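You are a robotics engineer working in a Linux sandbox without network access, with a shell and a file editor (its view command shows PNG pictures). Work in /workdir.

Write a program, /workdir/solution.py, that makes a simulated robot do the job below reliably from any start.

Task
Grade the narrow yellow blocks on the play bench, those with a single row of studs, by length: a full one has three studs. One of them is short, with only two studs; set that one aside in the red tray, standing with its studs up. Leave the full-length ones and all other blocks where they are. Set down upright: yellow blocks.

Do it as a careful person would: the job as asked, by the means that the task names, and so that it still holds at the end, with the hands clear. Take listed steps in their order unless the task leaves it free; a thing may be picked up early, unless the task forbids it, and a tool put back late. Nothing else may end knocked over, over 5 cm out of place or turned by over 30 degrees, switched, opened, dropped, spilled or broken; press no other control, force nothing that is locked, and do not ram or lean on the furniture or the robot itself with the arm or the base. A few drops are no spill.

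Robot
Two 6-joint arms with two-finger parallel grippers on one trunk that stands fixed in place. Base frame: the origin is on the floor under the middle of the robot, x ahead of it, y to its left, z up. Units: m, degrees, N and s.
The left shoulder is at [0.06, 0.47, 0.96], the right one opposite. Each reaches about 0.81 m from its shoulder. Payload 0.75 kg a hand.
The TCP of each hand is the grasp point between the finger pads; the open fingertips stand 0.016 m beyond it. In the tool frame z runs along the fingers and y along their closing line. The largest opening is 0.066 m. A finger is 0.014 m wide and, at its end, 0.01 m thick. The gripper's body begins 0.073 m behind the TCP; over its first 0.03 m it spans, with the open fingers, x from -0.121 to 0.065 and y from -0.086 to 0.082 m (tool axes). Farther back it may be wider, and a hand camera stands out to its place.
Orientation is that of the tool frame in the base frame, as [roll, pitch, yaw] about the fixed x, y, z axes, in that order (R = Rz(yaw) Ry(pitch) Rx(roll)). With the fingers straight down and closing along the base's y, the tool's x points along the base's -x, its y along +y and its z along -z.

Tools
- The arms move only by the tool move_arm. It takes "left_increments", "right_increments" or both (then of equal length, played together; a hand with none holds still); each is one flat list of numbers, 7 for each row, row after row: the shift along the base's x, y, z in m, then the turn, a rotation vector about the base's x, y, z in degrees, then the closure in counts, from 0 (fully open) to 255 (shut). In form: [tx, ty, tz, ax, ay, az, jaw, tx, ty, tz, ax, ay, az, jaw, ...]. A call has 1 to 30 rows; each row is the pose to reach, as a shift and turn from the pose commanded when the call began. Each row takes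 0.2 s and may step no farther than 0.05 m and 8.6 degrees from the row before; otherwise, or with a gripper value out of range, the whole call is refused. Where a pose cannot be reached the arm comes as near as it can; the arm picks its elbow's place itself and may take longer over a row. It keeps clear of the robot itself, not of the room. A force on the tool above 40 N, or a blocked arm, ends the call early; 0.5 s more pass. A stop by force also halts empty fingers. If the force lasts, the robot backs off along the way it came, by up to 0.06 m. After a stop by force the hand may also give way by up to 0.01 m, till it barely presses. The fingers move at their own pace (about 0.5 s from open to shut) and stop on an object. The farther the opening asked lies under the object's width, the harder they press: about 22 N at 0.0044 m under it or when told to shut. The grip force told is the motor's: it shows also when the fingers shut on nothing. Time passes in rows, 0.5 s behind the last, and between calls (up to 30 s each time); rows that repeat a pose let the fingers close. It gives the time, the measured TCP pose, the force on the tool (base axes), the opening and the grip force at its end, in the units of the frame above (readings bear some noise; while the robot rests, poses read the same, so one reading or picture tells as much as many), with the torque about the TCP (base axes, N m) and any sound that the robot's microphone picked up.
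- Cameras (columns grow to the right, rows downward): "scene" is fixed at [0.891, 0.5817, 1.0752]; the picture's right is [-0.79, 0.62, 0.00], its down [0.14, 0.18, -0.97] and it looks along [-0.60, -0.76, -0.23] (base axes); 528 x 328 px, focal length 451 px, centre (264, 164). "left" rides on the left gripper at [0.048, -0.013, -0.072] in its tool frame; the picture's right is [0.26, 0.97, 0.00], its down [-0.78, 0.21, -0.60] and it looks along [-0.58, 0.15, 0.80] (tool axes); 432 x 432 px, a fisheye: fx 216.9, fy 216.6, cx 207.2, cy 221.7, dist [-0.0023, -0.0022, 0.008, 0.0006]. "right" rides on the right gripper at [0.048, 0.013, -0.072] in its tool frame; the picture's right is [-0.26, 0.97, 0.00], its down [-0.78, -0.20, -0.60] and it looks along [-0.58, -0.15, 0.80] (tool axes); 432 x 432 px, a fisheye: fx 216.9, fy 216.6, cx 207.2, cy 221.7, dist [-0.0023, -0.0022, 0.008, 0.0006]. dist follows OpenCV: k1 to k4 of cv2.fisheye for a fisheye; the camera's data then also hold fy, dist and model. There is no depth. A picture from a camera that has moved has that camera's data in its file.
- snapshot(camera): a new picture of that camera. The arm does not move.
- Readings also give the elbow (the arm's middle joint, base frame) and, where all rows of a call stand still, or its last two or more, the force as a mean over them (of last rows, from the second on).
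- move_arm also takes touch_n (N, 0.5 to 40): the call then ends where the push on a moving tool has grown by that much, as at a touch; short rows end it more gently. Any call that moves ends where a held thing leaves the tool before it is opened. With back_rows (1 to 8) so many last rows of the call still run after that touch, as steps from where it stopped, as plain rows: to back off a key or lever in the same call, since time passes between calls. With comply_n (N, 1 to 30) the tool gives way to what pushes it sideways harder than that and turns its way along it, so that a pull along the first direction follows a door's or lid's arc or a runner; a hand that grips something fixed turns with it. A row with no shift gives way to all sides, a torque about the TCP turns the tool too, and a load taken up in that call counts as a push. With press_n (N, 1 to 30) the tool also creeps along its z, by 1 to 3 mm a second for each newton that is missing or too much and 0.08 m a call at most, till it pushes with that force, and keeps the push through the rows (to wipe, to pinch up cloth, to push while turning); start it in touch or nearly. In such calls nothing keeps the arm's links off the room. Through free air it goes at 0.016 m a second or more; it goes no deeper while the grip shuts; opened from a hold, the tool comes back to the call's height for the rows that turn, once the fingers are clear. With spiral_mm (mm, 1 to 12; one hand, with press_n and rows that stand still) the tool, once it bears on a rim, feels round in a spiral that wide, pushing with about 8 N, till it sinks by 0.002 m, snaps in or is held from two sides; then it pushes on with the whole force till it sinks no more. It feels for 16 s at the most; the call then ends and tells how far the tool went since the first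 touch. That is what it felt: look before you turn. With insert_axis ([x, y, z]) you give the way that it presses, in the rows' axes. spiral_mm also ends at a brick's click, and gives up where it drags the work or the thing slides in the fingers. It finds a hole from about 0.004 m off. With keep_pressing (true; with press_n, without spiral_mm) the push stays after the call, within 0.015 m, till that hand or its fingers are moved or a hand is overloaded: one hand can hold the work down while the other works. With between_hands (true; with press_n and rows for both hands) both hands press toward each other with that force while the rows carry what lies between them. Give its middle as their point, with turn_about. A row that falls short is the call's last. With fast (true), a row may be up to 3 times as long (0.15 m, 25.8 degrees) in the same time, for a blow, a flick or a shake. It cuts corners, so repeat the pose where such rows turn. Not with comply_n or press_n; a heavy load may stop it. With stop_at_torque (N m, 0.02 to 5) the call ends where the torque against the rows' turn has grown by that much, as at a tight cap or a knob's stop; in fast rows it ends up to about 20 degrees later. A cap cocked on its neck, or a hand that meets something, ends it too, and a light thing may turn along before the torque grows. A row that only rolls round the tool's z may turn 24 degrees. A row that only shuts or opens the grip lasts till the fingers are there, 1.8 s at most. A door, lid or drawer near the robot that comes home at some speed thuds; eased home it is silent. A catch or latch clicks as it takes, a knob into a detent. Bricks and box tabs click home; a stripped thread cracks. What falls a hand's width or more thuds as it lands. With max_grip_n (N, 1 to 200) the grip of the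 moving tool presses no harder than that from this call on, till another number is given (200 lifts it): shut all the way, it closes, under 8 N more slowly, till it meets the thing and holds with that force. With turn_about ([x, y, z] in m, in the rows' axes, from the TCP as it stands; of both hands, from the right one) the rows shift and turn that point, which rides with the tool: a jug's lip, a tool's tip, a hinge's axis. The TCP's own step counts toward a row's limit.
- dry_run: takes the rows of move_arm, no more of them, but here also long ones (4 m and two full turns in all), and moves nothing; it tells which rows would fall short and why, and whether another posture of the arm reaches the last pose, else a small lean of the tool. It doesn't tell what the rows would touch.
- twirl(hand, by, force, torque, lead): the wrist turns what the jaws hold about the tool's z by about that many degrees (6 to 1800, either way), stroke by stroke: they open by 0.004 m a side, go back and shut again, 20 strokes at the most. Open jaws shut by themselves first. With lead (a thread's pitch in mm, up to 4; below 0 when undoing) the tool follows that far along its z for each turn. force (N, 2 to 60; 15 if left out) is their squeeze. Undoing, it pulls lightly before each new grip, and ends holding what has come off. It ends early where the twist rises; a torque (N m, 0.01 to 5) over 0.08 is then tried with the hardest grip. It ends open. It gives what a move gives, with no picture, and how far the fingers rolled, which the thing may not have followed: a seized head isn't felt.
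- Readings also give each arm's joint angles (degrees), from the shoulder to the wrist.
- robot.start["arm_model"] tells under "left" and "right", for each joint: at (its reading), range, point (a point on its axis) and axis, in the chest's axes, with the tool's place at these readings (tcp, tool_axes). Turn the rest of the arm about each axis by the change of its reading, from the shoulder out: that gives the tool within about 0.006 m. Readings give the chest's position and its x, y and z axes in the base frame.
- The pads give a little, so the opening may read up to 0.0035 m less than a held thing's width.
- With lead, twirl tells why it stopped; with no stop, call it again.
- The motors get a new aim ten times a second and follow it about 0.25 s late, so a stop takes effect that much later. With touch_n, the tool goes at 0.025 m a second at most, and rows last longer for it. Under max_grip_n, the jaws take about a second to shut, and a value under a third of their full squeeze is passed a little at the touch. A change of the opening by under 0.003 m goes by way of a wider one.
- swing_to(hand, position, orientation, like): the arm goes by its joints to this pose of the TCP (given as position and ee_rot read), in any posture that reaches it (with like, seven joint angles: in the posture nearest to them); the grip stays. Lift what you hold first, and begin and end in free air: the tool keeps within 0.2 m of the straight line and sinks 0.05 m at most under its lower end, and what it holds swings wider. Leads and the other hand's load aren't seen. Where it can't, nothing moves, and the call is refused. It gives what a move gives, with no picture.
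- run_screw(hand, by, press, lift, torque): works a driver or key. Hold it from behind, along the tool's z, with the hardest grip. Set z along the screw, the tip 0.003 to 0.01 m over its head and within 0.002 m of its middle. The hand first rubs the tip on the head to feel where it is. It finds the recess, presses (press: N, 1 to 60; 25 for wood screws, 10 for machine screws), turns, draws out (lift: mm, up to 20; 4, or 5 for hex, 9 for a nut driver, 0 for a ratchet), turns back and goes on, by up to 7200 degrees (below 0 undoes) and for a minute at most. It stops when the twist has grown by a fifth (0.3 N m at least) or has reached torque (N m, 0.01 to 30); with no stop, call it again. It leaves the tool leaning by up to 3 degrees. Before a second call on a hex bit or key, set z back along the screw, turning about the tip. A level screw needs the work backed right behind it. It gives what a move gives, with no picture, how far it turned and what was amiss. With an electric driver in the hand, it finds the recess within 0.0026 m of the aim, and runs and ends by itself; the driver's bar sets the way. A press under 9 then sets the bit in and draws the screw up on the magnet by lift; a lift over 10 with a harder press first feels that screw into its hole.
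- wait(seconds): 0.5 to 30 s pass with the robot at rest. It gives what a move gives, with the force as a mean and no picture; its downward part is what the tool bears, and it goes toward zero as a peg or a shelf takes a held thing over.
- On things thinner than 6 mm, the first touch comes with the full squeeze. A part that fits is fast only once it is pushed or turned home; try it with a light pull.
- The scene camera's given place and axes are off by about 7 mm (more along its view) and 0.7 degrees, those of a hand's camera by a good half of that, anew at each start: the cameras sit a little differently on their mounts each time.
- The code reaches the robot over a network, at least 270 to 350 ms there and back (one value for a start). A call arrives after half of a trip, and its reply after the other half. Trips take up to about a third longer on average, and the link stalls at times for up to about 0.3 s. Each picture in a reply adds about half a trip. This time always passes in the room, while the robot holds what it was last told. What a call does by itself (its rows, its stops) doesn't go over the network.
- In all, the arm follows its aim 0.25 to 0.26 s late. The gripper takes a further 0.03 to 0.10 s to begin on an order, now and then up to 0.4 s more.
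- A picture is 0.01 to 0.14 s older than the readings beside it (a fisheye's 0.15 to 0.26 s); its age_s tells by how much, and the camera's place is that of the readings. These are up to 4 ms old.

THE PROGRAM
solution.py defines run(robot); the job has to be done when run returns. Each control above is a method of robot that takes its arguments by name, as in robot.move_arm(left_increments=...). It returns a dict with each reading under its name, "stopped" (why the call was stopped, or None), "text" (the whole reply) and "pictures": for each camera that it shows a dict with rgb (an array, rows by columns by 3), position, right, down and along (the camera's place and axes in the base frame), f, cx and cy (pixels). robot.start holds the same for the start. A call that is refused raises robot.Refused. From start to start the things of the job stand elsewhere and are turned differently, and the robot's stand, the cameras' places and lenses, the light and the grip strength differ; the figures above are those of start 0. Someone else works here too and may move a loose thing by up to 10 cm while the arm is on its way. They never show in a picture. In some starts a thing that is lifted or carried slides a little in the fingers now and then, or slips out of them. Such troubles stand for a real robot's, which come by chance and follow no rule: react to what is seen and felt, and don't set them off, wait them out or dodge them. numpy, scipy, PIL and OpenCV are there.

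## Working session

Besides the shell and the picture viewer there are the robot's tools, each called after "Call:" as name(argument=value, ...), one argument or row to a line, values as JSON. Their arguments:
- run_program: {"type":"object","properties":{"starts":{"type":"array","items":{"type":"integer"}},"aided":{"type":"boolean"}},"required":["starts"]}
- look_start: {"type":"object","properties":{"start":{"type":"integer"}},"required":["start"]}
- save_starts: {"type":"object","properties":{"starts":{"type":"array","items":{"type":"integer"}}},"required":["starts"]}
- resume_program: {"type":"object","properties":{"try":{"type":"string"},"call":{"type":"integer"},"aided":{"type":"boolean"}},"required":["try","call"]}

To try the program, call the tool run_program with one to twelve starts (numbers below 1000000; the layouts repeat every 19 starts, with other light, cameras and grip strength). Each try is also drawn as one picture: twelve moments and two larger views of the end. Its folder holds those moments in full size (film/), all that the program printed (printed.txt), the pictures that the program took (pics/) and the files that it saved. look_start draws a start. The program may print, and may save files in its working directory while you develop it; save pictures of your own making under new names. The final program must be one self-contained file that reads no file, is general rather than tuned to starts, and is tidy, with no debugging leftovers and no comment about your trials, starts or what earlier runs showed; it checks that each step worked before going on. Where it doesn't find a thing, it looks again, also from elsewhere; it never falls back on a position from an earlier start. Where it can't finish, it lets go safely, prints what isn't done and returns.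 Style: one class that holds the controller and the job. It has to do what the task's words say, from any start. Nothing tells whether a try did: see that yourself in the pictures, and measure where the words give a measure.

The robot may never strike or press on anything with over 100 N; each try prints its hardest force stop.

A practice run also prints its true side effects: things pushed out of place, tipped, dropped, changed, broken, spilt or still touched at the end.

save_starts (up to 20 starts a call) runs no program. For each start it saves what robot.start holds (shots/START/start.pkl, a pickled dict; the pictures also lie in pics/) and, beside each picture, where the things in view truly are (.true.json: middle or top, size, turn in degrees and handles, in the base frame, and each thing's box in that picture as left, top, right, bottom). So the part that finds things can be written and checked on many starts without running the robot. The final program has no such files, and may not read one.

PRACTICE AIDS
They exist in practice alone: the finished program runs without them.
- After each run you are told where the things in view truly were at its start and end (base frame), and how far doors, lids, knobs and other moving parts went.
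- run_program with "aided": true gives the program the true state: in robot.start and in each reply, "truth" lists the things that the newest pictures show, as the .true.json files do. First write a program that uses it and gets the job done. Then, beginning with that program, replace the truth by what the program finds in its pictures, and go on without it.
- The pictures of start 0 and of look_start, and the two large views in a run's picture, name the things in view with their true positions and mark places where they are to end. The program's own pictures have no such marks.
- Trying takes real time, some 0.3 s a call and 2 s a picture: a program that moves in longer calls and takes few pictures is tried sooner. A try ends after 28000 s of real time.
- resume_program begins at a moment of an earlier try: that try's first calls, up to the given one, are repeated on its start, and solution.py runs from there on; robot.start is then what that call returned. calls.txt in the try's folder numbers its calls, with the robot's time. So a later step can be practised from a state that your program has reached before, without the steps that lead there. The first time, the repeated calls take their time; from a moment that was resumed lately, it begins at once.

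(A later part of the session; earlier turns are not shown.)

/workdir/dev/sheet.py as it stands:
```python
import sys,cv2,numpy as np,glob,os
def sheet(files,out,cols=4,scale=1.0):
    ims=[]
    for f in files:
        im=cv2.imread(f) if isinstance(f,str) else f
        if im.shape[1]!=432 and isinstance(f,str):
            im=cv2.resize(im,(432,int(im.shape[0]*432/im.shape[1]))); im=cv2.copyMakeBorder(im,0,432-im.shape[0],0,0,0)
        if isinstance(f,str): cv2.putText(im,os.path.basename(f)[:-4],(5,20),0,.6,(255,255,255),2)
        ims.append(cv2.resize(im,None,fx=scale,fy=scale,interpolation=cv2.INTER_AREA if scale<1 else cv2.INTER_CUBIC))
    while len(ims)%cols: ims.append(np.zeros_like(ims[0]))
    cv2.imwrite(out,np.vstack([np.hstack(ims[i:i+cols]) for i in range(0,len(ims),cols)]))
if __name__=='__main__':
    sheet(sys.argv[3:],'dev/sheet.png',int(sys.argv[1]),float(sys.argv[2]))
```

View /workdir/dev/sheet.png

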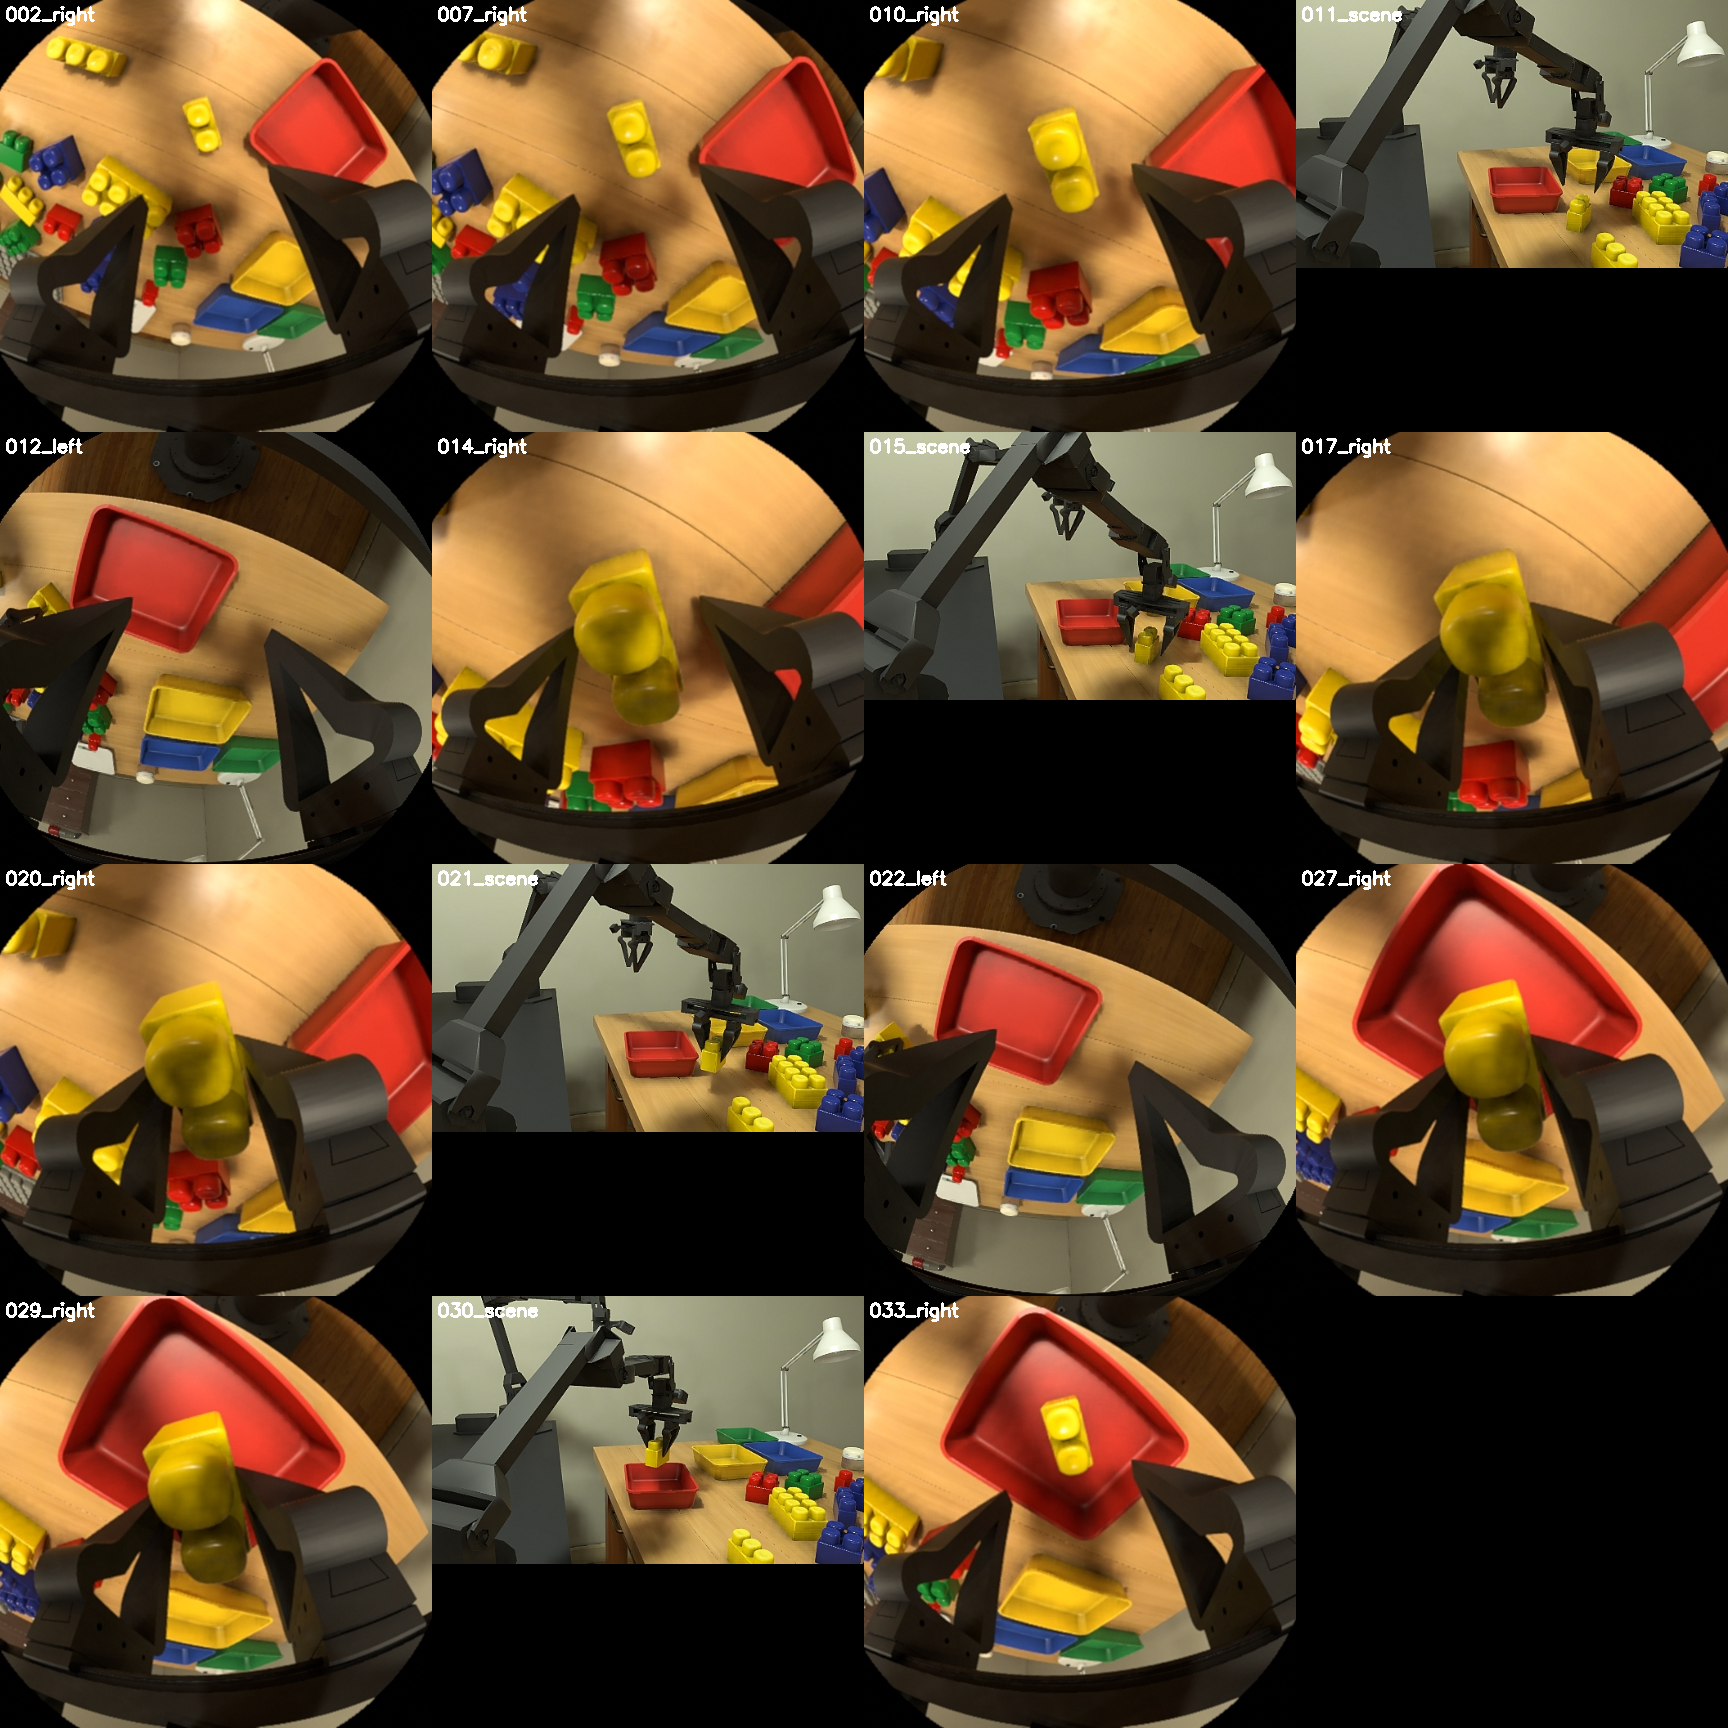

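```bash
cd /workdir; python3 - <<'E'
import cv2,numpy as np
a=cv2.imread('shots/9/pics/000_scene.png')[230:320,330:525]
b=cv2.imread('shots/12/pics/000_scene.png')[170:290,220:480]
c=cv2.imread('runs/002_start8/pics/015_scene.png')[140:300,170:365]
a=cv2.resize(a,None,fx=6,fy=6,interpolation=cv2.INTER_CUBIC);b=cv2.resize(b,None,fx=4.5,fy=4.5,interpolation=cv2.INTER_CUBIC)
cv2.imwrite('dev/z.png',np.vstack([a,b]))
E
cat > dev/kin.py <<'E'
import numpy as np
from scipy.spatial.transform import Rotation as Rot
J=[0,1,3,4,5,6]
class Arm:
    def __init__(s,start,h):
        m=start['arm_model'][h]; c=np.array(start['chest position'])
        s.at=np.array(m['at'])[J]; s.pt=np.array(m['point'])[J]+c; s.ax=np.array(m['axis'])[J]; s.ax/=np.linalg.norm(s.ax,axis=1)[:,None]
        s.tcp=np.array(m['tcp'])+c; s.R0=Rot.from_matrix(np.array(m['tool_axes']).T).as_matrix(); s.range=np.array(m['range'])[J]
    def fk(s,q):
        R=np.eye(3);t=np.zeros(3);A=[];P=[]
        for i in range(6):
            A.append(R@s.ax[i]);P.append(R@s.pt[i]+t)
            Ri=Rot.from_rotvec(s.ax[i]*np.radians(q[i]-s.at[i])).as_matrix()
            t=t+R@(s.pt[i]-Ri@s.pt[i]);R=R@Ri
        p=R@s.tcp+t;A=np.array(A);P=np.array(P)
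        return p,R@s.R0,np.vstack([np.cross(A,p-P).T,A.T])
    def ik(s,p,R,q):
        q=np.array(q,float)
        for _ in range(60):
            p1,R1,Jm=s.fk(q)
            e=np.r_[p-p1,Rot.from_matrix(R@R1.T).as_rotvec()]
            if np.abs(e).max()<1e-6:break
            d=np.linalg.solve(Jm.T@Jm+1e-5*np.eye(6),Jm.T@e); d*=min(1,.3/np.abs(d).max())
            q+=np.degrees(d)
        return q,np.abs(e).max()
def pose(r,h): return np.array(r[h+'_position']),Rot.from_euler('xyz',r[h+'_ee_rot'],degrees=True).as_matrix()
def joints(r,h): return np.array(r[h+'_joint angles'])[J]
E
python3 - <<'E'
import sys; sys.path.insert(0,'/workdir/dev')
from kin import *; import pickle
np.set_printoptions(precision=2,suppress=True,linewidth=160)
log=pickle.load(open('/workdir/runs/002_start8/log.pkl','rb'))
st=log[0][1]; a=Arm(st,'right')
for tag,r in log:
    if 'right_position' not in r: continue
    p,R=pose(r,'right'); q=joints(r,'right'); p1,R1,Jm=a.fk(q)
    tau=Jm.T@np.r_[r['right_wrist_force'],r['right_ft_torque']]
    print(tag,q,(p1-p)*1000,Rot.from_matrix(R1@R.T).as_rotvec(degrees=True),'tau',tau)
E
```

```text
start [22.4  4.7 93.6  0.1 82.4 22.2] [-0.04 -0.03 -0.27] [ 0.03  0.04 -0.06] tau [ 0.14 -0.07 -0.23  0.05 -0.15  0.01]
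high [36.4 35.9 50.4  0.6 94.  -9.9] [ 0.3  -0.1  -0.34] [-0.01  0.06 -0.  ] tau [-0.13  3.32  6.69 -0.06  4.75  0.04]
high2 [ 36.8  36.7  48.9   0.3  94.5 -10.4] [ 0.49 -0.13 -0.55] [ 0.01  0.01 -0.02] tau [-0.66  3.24  7.11 -0.13  5.3   0.07]
z0.12 [ 36.9  37.1  62.2  -0.2  80.2 -10.4] [ 0.05 -0.3  -0.32] [ 0.01  0.01 -0.01] tau [-0.34 -3.11 -2.82 -0.07 -0.78 -0.05]
z0.12 [ 37.   37.4  63.   -0.2  79.5 -10.4] [-0.26  0.14 -0.  ] [-0.   -0.01  0.09] tau [-0.44 -3.57 -3.22 -0.14 -0.89 -0.01]
z0.07 [ 37.   40.1  67.7   0.   72.2 -10.2] [-0.08  0.37  0.11] [ 0.03 -0.03  0.06] tau [ 0.12 -3.31 -3.13 -0.11 -0.98 -0.09]
z0.07 [ 37.   40.3  67.7   0.   72.1 -10.2] [0.02 0.37 0.08] [ 0.05 -0.02  0.06] tau [ 0.1  -1.35 -0.31 -0.1   0.47 -0.06]
at [ 36.9  46.2  70.5   0.   63.4 -10.1] [-0.74  0.13 -0.14] [-0.03  0.05 -0.04] tau [ 0.5  -3.75 -3.4   0.07 -1.01 -0.04]
shut [ 36.8  46.3  70.6   0.1  63.1 -10.1] [-0.24 -0.26 -0.52] [-0.11  0.09  0.01] tau [ 0.58 -3.46 -1.74  0.04 -0.03 -0.03]
up [ 36.8  42.   67.7   0.2  73.2 -10.3] [ 0.04 -0.21 -0.08] [ 0.02 -0.02  0.01] tau [ 0.28  4.74  2.97 -0.01  0.1  -0.03]
away [ 36.7  41.9  67.1   0.   73.8 -10.3] [ 0.47 -0.22 -0.22] [-0.01  0.01 -0.03] tau [-0.46  4.    3.63 -0.08  1.01 -0.  ]
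over [54.1 57.4 30.2 -0.8 90.8  7.2] [ 0.28 -0.13  0.1 ] [ 0.03 -0.02 -0.06] tau [-0.62  4.5   7.26 -0.07  6.6  -0.06]
over [54.3 58.2 31.  -0.3 90.4  7.3] [-0.51  0.03 -0.65] [-0.12  0.05  0.06] tau [-0.23  1.98  4.04 -0.2   3.92  0.  ]
down [54.3 58.3 30.9 -0.3 90.7  7.3] [-0.21  0.34 -0.15] [-0.07 -0.05  0.05] tau [ 0.2   4.37  6.22  0.02  5.2  -0.03]
open [54.3 58.4 29.8 -0.3 91.7  7.3] [-0.17 -0.01 -0.32] [-0.07 -0.05  0.05] tau [-0.32  4.37  6.64 -0.05  5.85 -0.06]
clear [ 54.3  63.1  14.    0.  102.7   7.3] [-0.03  0.06  0.27] [ 0.05 -0.01 -0.04] tau [ 0.29 -0.31  0.81 -0.    1.77  0.04]
```

View /workdir/dev/z.png

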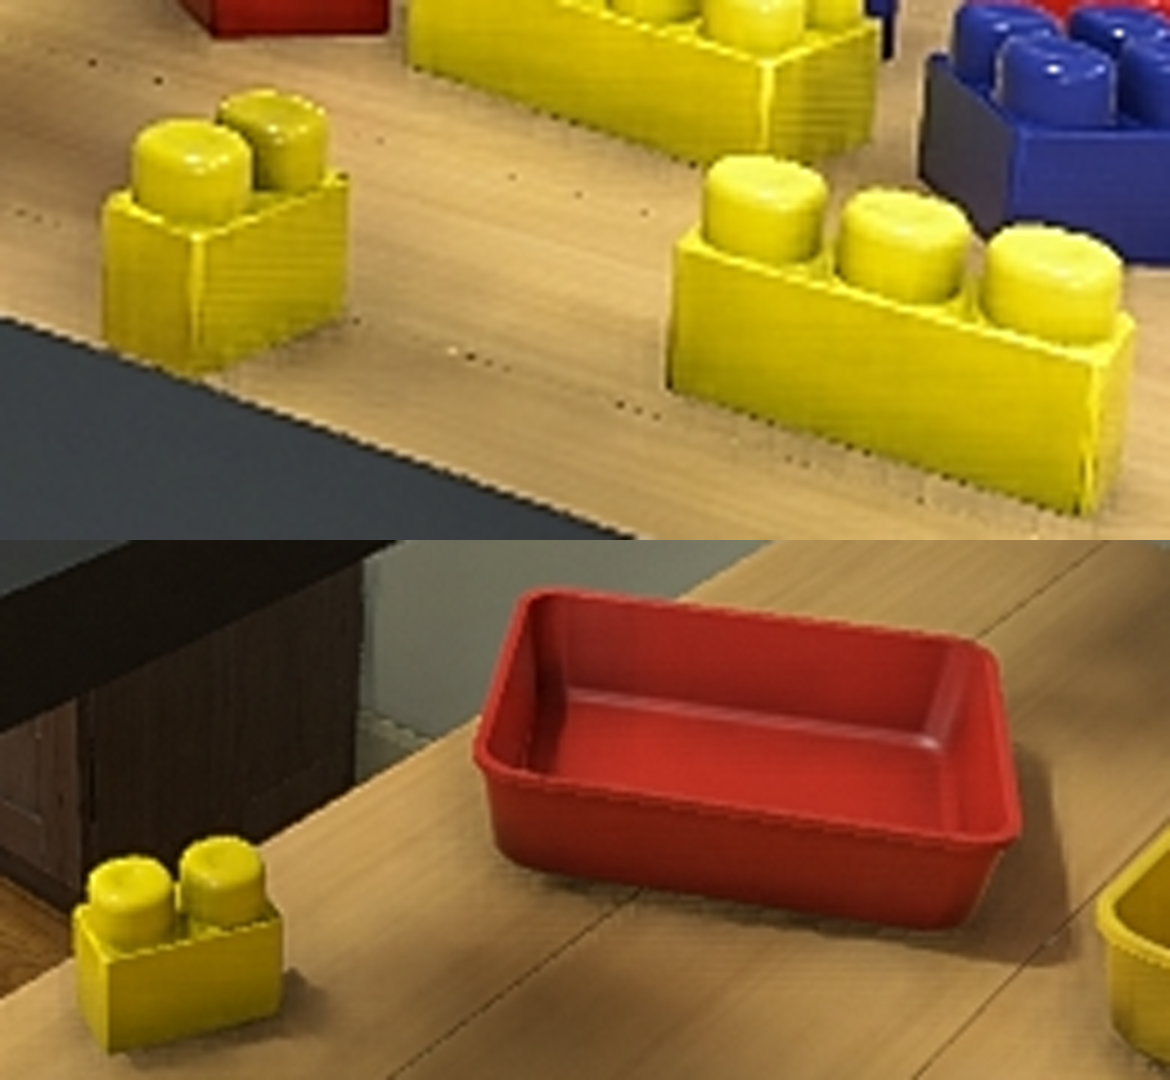

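```bash
cd /workdir; cat dev/kin.py > dev/base.py; cat >> dev/base.py <<'E'
import pickle
def down(yaw, tilt=0):
    return (Rot.from_euler('z', yaw, degrees=True)*Rot.from_euler('y', -tilt, degrees=True)).as_matrix()@np.diag([-1.,1,-1])
class X:
    def __init__(s, robot):
        s.r=robot; s.last=robot.start; s.log=[('start',robot.start,None)]; s.jaw={'left':0,'right':0}
        s.arm={h:Arm(robot.start,h) for h in s.jaw}
        s.cmd={h:pose(robot.start,h) for h in s.jaw}
    def cmdto(s,h,p,R,jaw=None,step=0.03,hold=0,tag='',**kw):
        if jaw is not None: s.jaw[h]=jaw
        p0,R0=s.cmd[h]
        d=np.array(p)-p0; w=Rot.from_matrix(R@R0.T).as_rotvec(degrees=True)
        n=int(min(30-hold,max(1,np.ceil(np.linalg.norm(d)/step),np.ceil(np.linalg.norm(w)/8))))
        rows=[]
        for k in list(range(1,n+1))+[n]*hold: rows+=list(d*k/n)+list(w*k/n)+[s.jaw[h]]
        r=s.r.move_arm(**{h+'_increments':[float(x) for x in rows]},**kw)
        s.cmd[h]=(np.array(p,float),R); s.last=r
        s.log.append((tag,r,(h,s.cmd[h])))
        if r['stopped']: print(tag,r['stopped'])
        return r
    def snap(s,c,tag=''):
        r=s.r.snapshot(camera=c); s.log.append((tag+'_'+c,r,None)); return r
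    def feasible(s,h,p,R):
        p0,R0=s.cmd[h]; q=joints(s.last,h); w=Rot.from_matrix(R@R0.T).as_rotvec(); a=s.arm[h]
        for t in np.linspace(0,1,12)[1:]:
            q,e=a.ik(p0+(p-p0)*t,Rot.from_rotvec(w*t).as_matrix()@R0,q)
            if e>1e-4 or q[2]<22 or (q<a.range[:,0]+8).any() or (q>a.range[:,1]-8).any() or abs(q[4])<15: return False
        return True
E
cat dev/base.py > solution.py; cat >> solution.py <<'E'
def run(robot):
    x=X(robot); T=robot.start['truth']
    b=np.array(T[0]['centre']); tray=np.array(T[1]['top'])
    rng=np.random.default_rng(int(abs(b[0]*1000+tray[1]*1e5)))
    park={'left':np.array([.28,.45,1.06]),'right':np.array([.28,-.45,1.06])}
    x.cmdto('left',park['left'],down(0),tag='park')
    for h in ('right','left'):
        n=0
        for _ in range(3000):
            c=b if rng.random()<(.7 if h=='right' else .4) else tray
            yaw=rng.uniform(-50,110)*(1 if h=='right' else -1); tilt=rng.choice([0,0,15,30,40])
            R=down(yaw,tilt); p=np.r_[c[:2],.79]-R[:,2]*rng.uniform(.08,.25)+rng.normal(0,.015,3)
            if p[2]<.885 or p[0]<.25 or not x.feasible(h,p,R): continue
            x.cmdto(h,p,R,tag='view',hold=int(rng.choice([0,2]))); x.snap(h,'view')
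            if n%3==0:
                x.log.append(('wait',robot.wait(seconds=1.0),(h,x.cmd[h])))
                for dz in [.004]*5+[-.004]*8:
                    if x.feasible(h,x.cmd[h][0]+[0,0,dz],R): x.cmdto(h,x.cmd[h][0]+[0,0,dz],R,tag='step')
            n+=1
            if n==9:break
        x.cmdto(h,x.cmd[h][0]*[1,1,0]+[-.03,0,1.0],x.cmd[h][1],tag='up')
        x.cmdto(h,park[h],down(0),tag='park')
    x.snap('scene')
    pickle.dump(x.log,open('log.pkl','wb'))
E
```

```text
(no output)
```

Call:
run_program(
  starts=[0,7,11,18],
  aided=true,
)

```text
start 0: the program ran to its end; ended at 162 s after 126 calls; force stops 0; side effects: none; picture: runs/003_start0/film.png
truly, at the start (base frame, m): two-stud block middle [0.53, -0.188, 0.789], turned -113.0 degrees; tray red top [0.562, 0.138, 0.764], turned 165.0 degrees; sorting tray middle [0.562, 0.138, 0.785], turned 165.0 degrees; three-stud block middle [0.605, -0.34, 0.789], turned -90.0 degrees
truly, at the end (base frame, m): two-stud block middle [0.53, -0.188, 0.789], turned -113.0 degrees; tray red top [0.562, 0.138, 0.764], turned 165.0 degrees; three-stud block middle [0.576, -0.51, 0.776], turned -90.0 degrees; three-stud block middle [0.605, -0.34, 0.789], turned -90.0 degrees
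truly, parts that move: middle bench drawer slides from 0 (shut) to 360 (open) mm: 0 at the start, 0 to 0 on the way, 0 at the end; left bench drawer slides from 0 (shut) to 360 (open) mm: 0 at the start, 0 to 0 on the way, 0 at the end

start 7: the program ran to its end; ended at 166 s after 126 calls; force stops 0; side effects: none; picture: runs/003_start7/film.png
truly, at the start (base frame, m): two-stud block middle [0.396, -0.117, 0.789], turned 7.0 degrees; tray red top [0.463, 0.196, 0.764], turned -89.0 degrees; three-stud block middle [0.455, -0.29, 0.789], turned -90.0 degrees; sorting tray middle [0.463, 0.196, 0.785], turned -89.0 degrees
truly, at the end (base frame, m): two-stud block middle [0.396, -0.117, 0.789], turned 7.0 degrees; tray red top [0.463, 0.196, 0.764], turned -89.0 degrees; three-stud block middle [0.426, -0.46, 0.776], turned -90.0 degrees; three-stud block middle [0.455, -0.29, 0.789], turned -90.0 degrees; sorting tray middle [0.463, 0.196, 0.785], turned -89.0 degrees
truly, parts that move: middle bench drawer slides from 0 (shut) to 360 (open) mm: 0 at the start, 0 to 0 on the way, 0 at the end; left bench drawer slides from 0 (shut) to 360 (open) mm: 0 at the start, 0 to 0 on the way, 0 at the end

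start 11: the program ran to its end; ended at 173 s after 126 calls; force stops 0; side effects: none; picture: runs/003_start11/film.png
truly, at the start (base frame, m): two-stud block middle [0.524, -0.016, 0.789], turned 11.0 degrees; tray red top [0.435, 0.122, 0.764], turned -92.0 degrees; three-stud block middle [0.505, -0.24, 0.789], turned -90.0 degrees; sorting tray middle [0.435, 0.122, 0.785], turned -92.0 degrees; eight-stud block middle [0.685, -0.107, 0.789], turned -102.0 degrees; square block middle [0.677, -0.241, 0.789], turned -53.0 degrees; three-stud block middle [0.476, -0.41, 0.776], turned -90.0 degrees; square block middle [0.691, 0.026, 0.789], turned -42.0 degrees; two-stud block middle [0.693, -0.345, 0.776], turned -92.0 degrees; middle bench drawer middle [0.573, -0.34, 0.632], slid to 0.0 (shut 0.0, open 0.36); three-stud block middle [0.8, -0.112, 0.789], turned -127.0 degrees; two-stud block middle [0.797, -0.215, 0.789], turned -90.0 degrees
truly, at the end (base frame, m): two-stud block middle [0.524, -0.016, 0.789], turned 11.0 degrees; tray red top [0.435, 0.122, 0.764], turned -92.0 degrees; three-stud block middle [0.476, -0.41, 0.776], turned -90.0 degrees; three-stud block middle [0.505, -0.24, 0.789], turned -90.0 degrees
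truly, parts that move: middle bench drawer slides from 0 (shut) to 360 (open) mm: 0 at the start, 0 to 0 on the way, 0 at the end; left bench drawer slides from 0 (shut) to 360 (open) mm: 0 at the start, 0 to 0 on the way, 0 at the end

start 18: the program ran to its end; ended at 169 s after 126 calls; force stops 0; side effects: none; picture: runs/003_start18/film.png
truly, at the start (base frame, m): two-stud block middle [0.462, -0.18, 0.789], turned -66.0 degrees; tray red top [0.391, -0.001, 0.764], turned -26.0 degrees; three-stud block middle [0.405, -0.34, 0.789], turned -90.0 degrees; sorting tray middle [0.391, -0.001, 0.785], turned -26.0 degrees; square block middle [0.577, -0.341, 0.789], turned -53.0 degrees; three-stud block middle [0.376, -0.51, 0.776], turned -90.0 degrees; eight-stud block middle [0.585, -0.207, 0.789], turned -102.0 degrees; two-stud block middle [0.593, -0.445, 0.776], turned -92.0 degrees; square block middle [0.591, -0.074, 0.789], turned -42.0 degrees; sorting tray middle [0.605, 0.14, 0.785], turned -91.0 degrees; two-stud block middle [0.697, -0.314, 0.789], turned -90.0 degrees; square block middle [0.582, -0.566, 0.789], turned -42.0 degrees; three-stud block middle [0.7, -0.212, 0.789], turned -127.0 degrees; three-stud block middle [0.699, -0.425, 0.776], turned -118.0 degrees; square block middle [0.699, -0.082, 0.789], turned -70.0 degrees; eight-stud block middle [0.703, -0.564, 0.789], turned -46.0 degrees
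truly, at the end (base frame, m): two-stud block middle [0.462, -0.18, 0.789], turned -66.0 degrees; tray red top [0.391, -0.001, 0.764], turned -26.0 degrees; three-stud block middle [0.376, -0.51, 0.776], turned -90.0 degrees; three-stud block middle [0.405, -0.34, 0.789], turned -90.0 degrees; square block middle [0.577, -0.341, 0.789], turned -53.0 degrees; square block middle [0.582, -0.566, 0.789], turned -42.0 degrees; two-stud block middle [0.593, -0.445, 0.776], turned -92.0 degrees
truly, parts that move: middle bench drawer slides from 0 (shut) to 360 (open) mm: 0 at the start, 0 to 0 on the way, 0 at the end; left bench drawer slides from 0 (shut) to 360 (open) mm: 0 at the start, 0 to 0 on the way, 0 at the end
```

```bash
cd /workdir; cat > dev/fric.py <<'E'
import sys; sys.path.insert(0,'/workdir/dev')
from kin import *; import pickle
np.set_printoptions(precision=1,suppress=True,linewidth=180,formatter={'float':lambda x:'%5.1f'%x})
log=pickle.load(open(sys.argv[1],'rb'))
st=log[0][1]; h='right'; a=Arm(st,h); qp=joints(st,h); qcp=qp; n=0
for tag,r,c in log:
    if c is None or c[0]!=h: continue
    p,R=pose(r,h); q=joints(r,h); qc,e=a.ik(*c[1],q); q,_=a.ik(p,R,q)
    print('%5s'%tag,'dqc',qc-qcp,'q-qc',q-qc,'mm',(p-c[1][0])*1000,'F',np.array(r[h+'_wrist_force']))
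    qp=q;qcp=qc; n+=1
    if n>36:break
E
python3 dev/fric.py runs/003_start7/log.pkl
```

```text
 view dqc [-16.2 -13.3  54.8   7.1 -71.8 -71.7] q-qc [ -0.5   0.0  -0.7   2.8   2.1  -3.0] mm [ -2.4  -0.4   0.7] F [  7.1   7.1   0.3]
 wait dqc [  0.0  -0.0  -0.0  -0.0   0.0   0.0] q-qc [ -0.5  -0.1  -0.2   3.1   1.7  -3.4] mm [ -3.1  -1.3  -0.5] F [  7.8   8.3   0.4]
 step dqc [ -0.0  -0.5  -0.3  -0.2   0.8   0.2] q-qc [ -0.7   0.4   0.1   3.5   1.3  -3.8] mm [ -3.9  -2.6  -5.5] F [  0.9   2.5  -8.5]
 step dqc [ -0.0  -0.5  -0.3  -0.2   0.8   0.2] q-qc [ -0.6   0.6   0.4   3.3   1.3  -3.6] mm [ -5.2  -4.0  -8.3] F [  0.4  -0.1 -10.2]
 step dqc [ -0.0  -0.5  -0.3  -0.2   0.8   0.2] q-qc [ -0.7   0.8   0.4   3.2   1.3  -3.5] mm [ -5.0  -4.0  -9.3] F [ -1.3  -1.4 -10.7]
 step dqc [ -0.0  -0.5  -0.3  -0.2   0.8   0.2] q-qc [ -0.6   0.8   0.3   3.0   1.3  -3.4] mm [ -4.9  -3.9  -9.1] F [ -2.1  -1.5 -10.6]
 step dqc [ -0.0  -0.5  -0.4  -0.2   0.8   0.2] q-qc [ -0.7   0.7   0.4   3.2   1.3  -3.6] mm [ -5.2  -4.3  -9.1] F [ -1.9  -1.2 -10.5]
 step dqc [  0.0   0.5   0.4   0.2  -0.8  -0.2] q-qc [ -0.7   0.2  -0.0   3.0   1.9  -3.4] mm [ -4.0  -3.7  -4.1] F [  3.4   3.0  -3.2]
 step dqc [  0.0   0.5   0.3   0.2  -0.8  -0.2] q-qc [ -0.7  -0.3  -0.3   3.1   1.9  -3.4] mm [ -2.2  -1.8   1.6] F [  3.6   4.1   2.5]
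 step dqc [  0.0   0.5   0.3   0.2  -0.8  -0.2] q-qc [ -0.7  -0.7  -0.6   3.1   2.0  -3.4] mm [ -1.3  -0.6   5.7] F [  4.1   5.5   6.0]
 step dqc [  0.0   0.5   0.3   0.2  -0.8  -0.2] q-qc [ -0.7  -1.2  -0.6   3.3   2.0  -3.7] mm [ -0.9  -0.3   9.2] F [  2.2   2.9   7.1]
 step dqc [  0.0   0.5   0.3   0.2  -0.8  -0.2] q-qc [ -0.7  -1.0  -0.6   3.4   1.9  -3.8] mm [ -0.6   0.0   8.5] F [  1.8   3.1   7.6]
 step dqc [  0.0   0.5   0.3   0.2  -0.8  -0.3] q-qc [ -0.7  -1.2  -0.4   3.3   1.8  -3.7] mm [ -0.9  -0.6   8.4] F [  3.0   2.2   7.8]
 step dqc [  0.0   0.5   0.3   0.3  -0.8  -0.3] q-qc [ -0.7  -1.2  -0.4   3.4   1.9  -3.8] mm [ -0.7  -0.7   8.5] F [  2.1   1.8   7.0]
 step dqc [  0.0   0.5   0.3   0.3  -0.8  -0.3] q-qc [ -0.8  -1.2  -0.4   3.7   1.9  -4.0] mm [ -0.7  -0.7   8.6] F [  3.2   1.7   8.1]
 view dqc [ -0.0  17.7 -55.0  -7.8  67.0 -33.9] q-qc [ -0.6   0.1  -0.6   1.2   1.6  -0.1] mm [ -1.7  -2.7   2.5] F [-15.5 -16.3  -8.7]
 view dqc [ -2.7 -13.9  29.0   6.2 -29.0  22.6] q-qc [ -0.4   1.6  -1.2   1.2   2.0  -1.5] mm [ -0.8   0.0  -6.9] F [ 13.3  12.0   2.2]
 view dqc [ 25.4   2.9  18.4 -61.9 -21.0 116.3] q-qc [ -0.4  -1.5   0.5   0.4  -0.9  -0.8] mm [  0.2  -0.4   7.6] F [  2.5   1.6   5.4]
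 wait dqc [ -0.0   0.0  -0.0   0.0   0.0  -0.0] q-qc [ -0.3  -1.3   0.6   0.0  -0.9  -0.6] mm [ -0.0  -0.7   6.5] F [  0.8   0.2   4.6]
 step dqc [  0.0  -0.5  -0.2   0.8   0.4  -1.0] q-qc [ -0.3  -0.9   0.9  -0.1  -0.9  -0.4] mm [ -0.8  -2.4   1.7] F [  0.7  -1.5  -0.2]
 step dqc [  0.0  -0.5  -0.3   0.8   0.4  -1.0] q-qc [ -0.2  -0.4   1.1   0.0  -0.8  -0.5] mm [ -1.7  -4.1  -3.4] F [ -0.9  -5.0  -4.4]
 step dqc [  0.0  -0.5  -0.3   0.8   0.4  -1.0] q-qc [ -0.2   0.1   1.4  -0.0  -0.8  -0.5] mm [ -2.5  -5.7  -8.0] F [  0.0  -3.8  -8.0]
 step dqc [  0.0  -0.5  -0.3   0.7   0.4  -0.9] q-qc [ -0.2   0.5   1.3   0.1  -0.7  -0.4] mm [ -2.9  -5.9 -11.4] F [  0.9  -2.0 -10.3]
 step dqc [  0.0  -0.5  -0.3   0.7   0.5  -0.9] q-qc [ -0.2   0.5   1.3   0.1  -0.7  -0.5] mm [ -2.8  -5.5 -11.1] F [  0.7  -2.8  -9.7]
 step dqc [ -0.0   0.5   0.3  -0.7  -0.5   0.9] q-qc [ -0.1   0.1   0.9   0.5  -0.2  -1.0] mm [ -2.1  -4.9  -6.0] F [  1.5   1.5  -4.5]
 step dqc [ -0.0   0.5   0.3  -0.7  -0.4   0.9] q-qc [ -0.1  -0.5   0.7   0.4  -0.2  -1.0] mm [ -1.4  -3.5  -0.8] F [  2.4   4.7   1.0]
 step dqc [ -0.0   0.5   0.3  -0.8  -0.4   1.0] q-qc [ -0.1  -0.9   0.3   0.5  -0.1  -1.0] mm [ -0.4  -1.4   4.5] F [  0.6   2.0   3.2]
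 step dqc [ -0.0   0.5   0.3  -0.8  -0.4   1.0] q-qc [ -0.2  -1.3   0.1   0.5  -0.2  -1.1] mm [  0.4  -0.2   8.1] F [  1.0   3.6   6.8]
 step dqc [ -0.0   0.5   0.2  -0.8  -0.4   1.0] q-qc [ -0.2  -1.4   0.3   0.3  -0.4  -0.9] mm [ -0.0  -0.2   8.3] F [  0.3   3.8   6.6]
 step dqc [ -0.0   0.5   0.2  -0.8  -0.4   1.0] q-qc [ -0.1  -1.4   0.3   0.3  -0.3  -0.9] mm [ -0.0  -0.4   8.3] F [  0.2   3.5   6.9]
 step dqc [ -0.0   0.5   0.2  -0.8  -0.4   1.0] q-qc [ -0.1  -1.5   0.4   0.3  -0.3  -0.9] mm [ -0.1  -0.7   8.6] F [  0.3   4.3   6.8]
 step dqc [ -0.0   0.5   0.2  -0.8  -0.4   1.0] q-qc [ -0.1  -1.4   0.3   0.3  -0.2  -0.9] mm [ -0.1  -0.2   8.6] F [ -0.8   3.8   6.1]
 view dqc [-23.2   8.9 -39.4  58.3  43.1 -22.6] q-qc [  0.3  -1.1   1.4  -0.6  -0.7  -0.1] mm [ -3.1  -1.9   2.1] F [-12.9 -12.8  -5.0]
 view dqc [  4.0   2.5   1.0  -0.1  -3.5 -88.0] q-qc [ -0.6  -0.5   0.2   1.2   1.1  -0.5] mm [ -2.3  -3.9   3.2] F [-10.1 -12.3  -1.2]
 view dqc [ 19.2  16.2 -29.4 -27.4  25.7 127.5] q-qc [  0.4  -0.7   1.4  -0.8  -0.5  -0.5] mm [ -1.5  -1.7   0.3] F [-10.2 -25.7  -6.6]
 wait dqc [  0.0   0.0  -0.0  -0.0   0.0  -0.0] q-qc [  0.4  -0.5   1.1  -0.8  -0.3  -0.4] mm [ -1.4  -1.4   0.5] F [ -9.1 -23.6  -5.0]
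 step dqc [ -0.0  -0.0  -0.7  -0.1   0.7  -0.4] q-qc [  0.4  -0.3   0.7  -0.8  -0.0  -0.2] mm [ -1.3  -1.2   0.9] F [-11.0 -26.7  -7.1]
```

```bash
cd /workdir; cat > dev/fric2.py <<'E'
import sys; sys.path.insert(0,'/workdir/dev')
from kin import *; import pickle,glob
from scipy.optimize import least_squares
np.set_printoptions(precision=2,suppress=True,linewidth=180,formatter={'float':lambda x:'%5.2f'%x})
for f in sorted(glob.glob('runs/003_*/log.pkl')):
  log=pickle.load(open(f,'rb')); st=log[0][1]
  for h in ('right','left'):
    a=Arm(st,h); prev=pose(st,h); q0=joints(st,h); qprev=q0; seq=[]
    for tag,r,c in log:
        if c is None or c[0]!=h: continue
        p,R=pose(r,h); q,_=a.ik(p,R,joints(r,h))
        w=Rot.from_matrix(c[1][1]@prev[1].T).as_rotvec(); path=[]
        for t in np.linspace(0,1,9)[1:] if tag!='step' else [1]:
            qprev,_=a.ik(prev[0]+(c[1][0]-prev[0])*t,Rot.from_rotvec(w*t).as_matrix()@prev[1],qprev); path.append(qprev)
        prev=c[1]; Jm=a.fk(q)[2]
        seq.append((path,q,np.linalg.inv(Jm),Jm,R@pose(st,h)[1].T,tag))
    def res(x,cart=False):
        hh=x[:6]; s=q0.copy(); out=[]
        for path,q,Ji,Jm,Rr,tag in seq:
            for qc in path: s=np.clip(s,qc-hh,qc+hh)
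            e=s+np.degrees(Ji@np.r_[x[6:9]/1000,Rr@np.radians(x[9:12])])+np.r_[0,x[12:15][:2],0,x[14],0]-q
            out.append(Jm@np.radians(e)*[1000,1000,1000,57*3,57*3,57*3])
        return np.array(out).ravel()
    o=least_squares(res,np.r_[[.5]*6,[0]*9],loss='soft_l1')
    r=res(o.x).reshape(-1,6)/[1,1,1,3,3,3]
    print(f[5:16],h,'h',o.x[:6],'off',o.x[6:12],'sag',o.x[12:],'rms',r.std(0))
E
python3 dev/fric2.py; python3 dev/sheet.py 6 0.7 $(ls runs/003_start18/pics/*.png | grep -v 000_ | head -18) $(ls runs/003_start7/pics/*.png | grep -v 000_ | head -18|tail -12)
```

```text
003_start0/ right h [ 0.08  1.07  0.48  0.12  0.19  0.20] off [-1.94 -1.24 12.40  0.87 -0.61  0.08] sag [ 2.28 -0.18 -0.20] rms [ 1.03  0.58  1.44  0.10  0.33  0.11]
003_start0/ left h [ 0.09  0.40  0.48  0.23  0.18  0.12] off [-1.11  0.79  7.77 -0.79 -0.66 -0.03] sag [ 0.79  0.37 -0.11] rms [ 0.81  0.72  3.32  0.28  0.22  0.10]
003_start11 right h [ 0.15  1.08  0.49  0.18  0.22  0.13] off [-2.73 -1.44 17.20  1.12 -0.94  0.13] sag [ 2.54 -0.18 -0.59] rms [ 1.31  0.65  1.48  0.12  0.32  0.12]
003_start11 left h [ 0.09  0.84  0.40  0.09  0.16  0.13] off [-1.53  0.77 10.28 -0.93 -0.72 -0.20] sag [ 1.48  0.26 -0.25] rms [ 0.74  0.82  0.99  0.18  0.24  0.13]
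003_start18 right h [ 0.08  0.95  0.41  0.11  0.24  0.08] off [-0.92 -1.19  7.73  0.36 -1.01 -0.03] sag [ 1.55 -0.19  0.03] rms [ 0.68  0.64  1.39  0.19  0.21  0.15]
003_start18 left h [ 0.11  0.85  0.55  0.18  0.27  0.14] off [-0.28 -0.27 12.74 -1.11 -0.72  0.03] sag [ 1.39  0.42 -0.28] rms [ 0.82  0.62  1.23  0.16  0.23  0.14]
003_start7/ right h [ 0.17  0.91  0.43  0.16  0.20  0.19] off [-2.79 -2.79 12.57  1.16 -0.68  0.06] sag [ 2.17 -0.37 -0.10] rms [ 0.82  0.82  0.96  0.20  0.22  0.12]
003_start7/ left h [-0.26  1.15  0.38  0.07  0.27  0.14] off [-2.97  0.18  7.30 -0.94 -0.47 -0.27] sag [ 1.59  0.12 -0.02] rms [ 0.62  0.76  1.12  0.12  0.27  0.19]
```

View /workdir/dev/sheet.png

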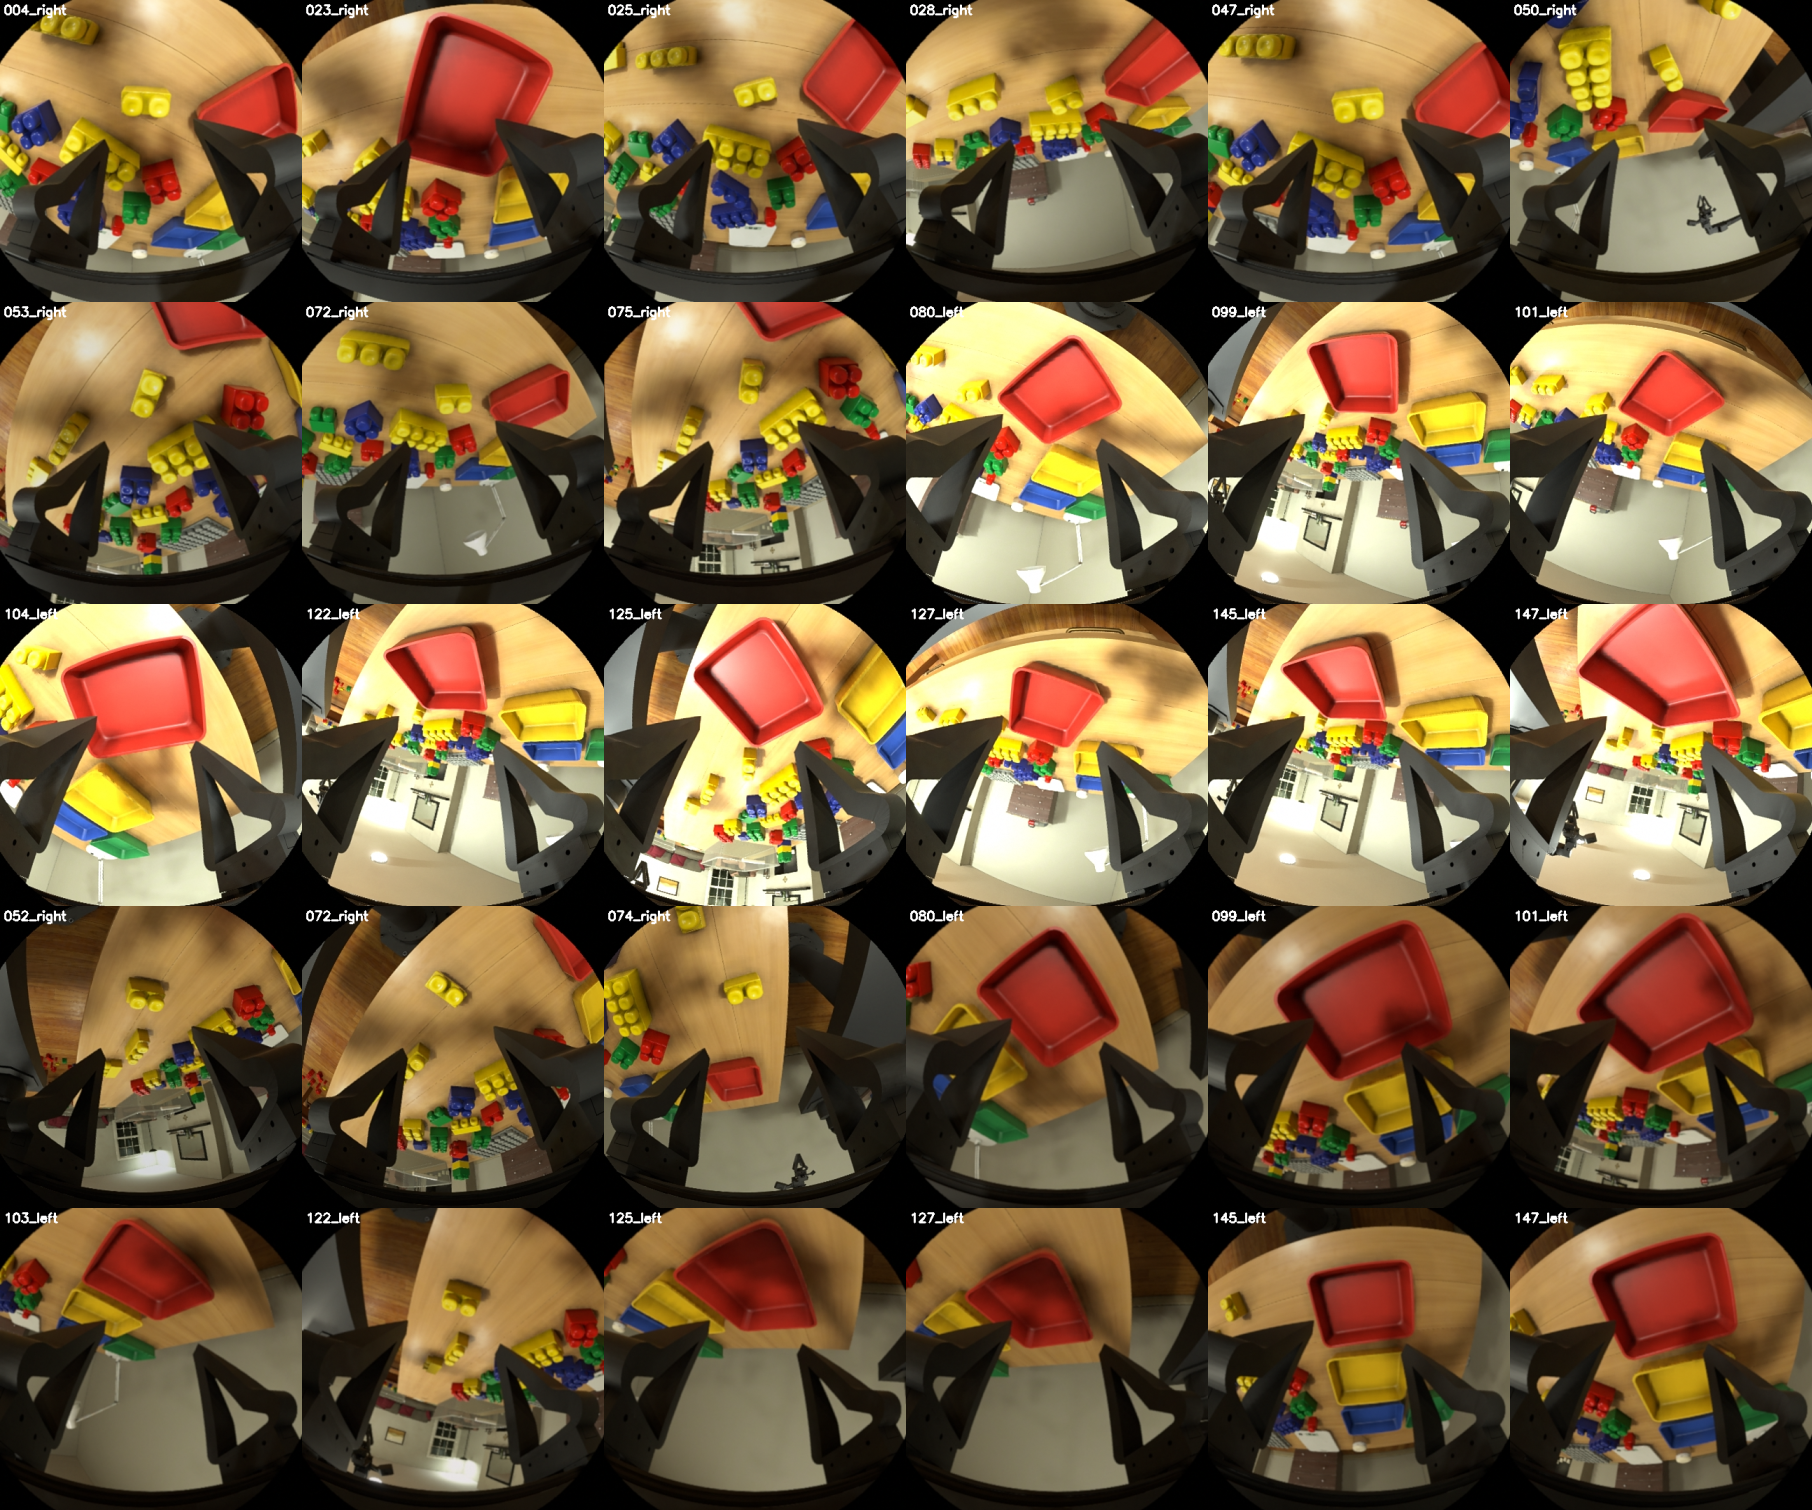

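```bash
cd /workdir; cat > dev/col.py <<'E'
import cv2,numpy as np,sys
sys.path.insert(0,'dev'); from sheet import sheet
fs=['runs/003_start18/pics/125_left.png','runs/003_start18/pics/080_left.png','runs/003_start7/pics/145_left.png','runs/002_start8/pics/017_right.png','shots/13/pics/000_right.png','shots/3/pics/000_right.png','shots/10/pics/000_right.png','shots/14/pics/000_right.png']
out=[]
for f in fs:
    im=cv2.imread(f); x=cv2.GaussianBlur(im.astype(np.float32),(0,0),.7); B,G,R=x[...,0],x[...,1],x[...,2]
    a=(G-B)/(G+8); b=(G)/(R+4); c=(G-B)/(G+8)-(R-G)/(R+8)*1.0
    cm=lambda v,lo,hi: cv2.applyColorMap(np.uint8(np.clip((v-lo)/(hi-lo),0,1)*255),cv2.COLORMAP_TURBO)
    out+=[im[:300],cm(a,0,1)[:300],cm(b,.5,1.1)[:300],cm(c,-.2,.9)[:300]]
sheet(out,'dev/sheet.png',4,.9)
E
python3 dev/col.py
```

```text
(no output)
```

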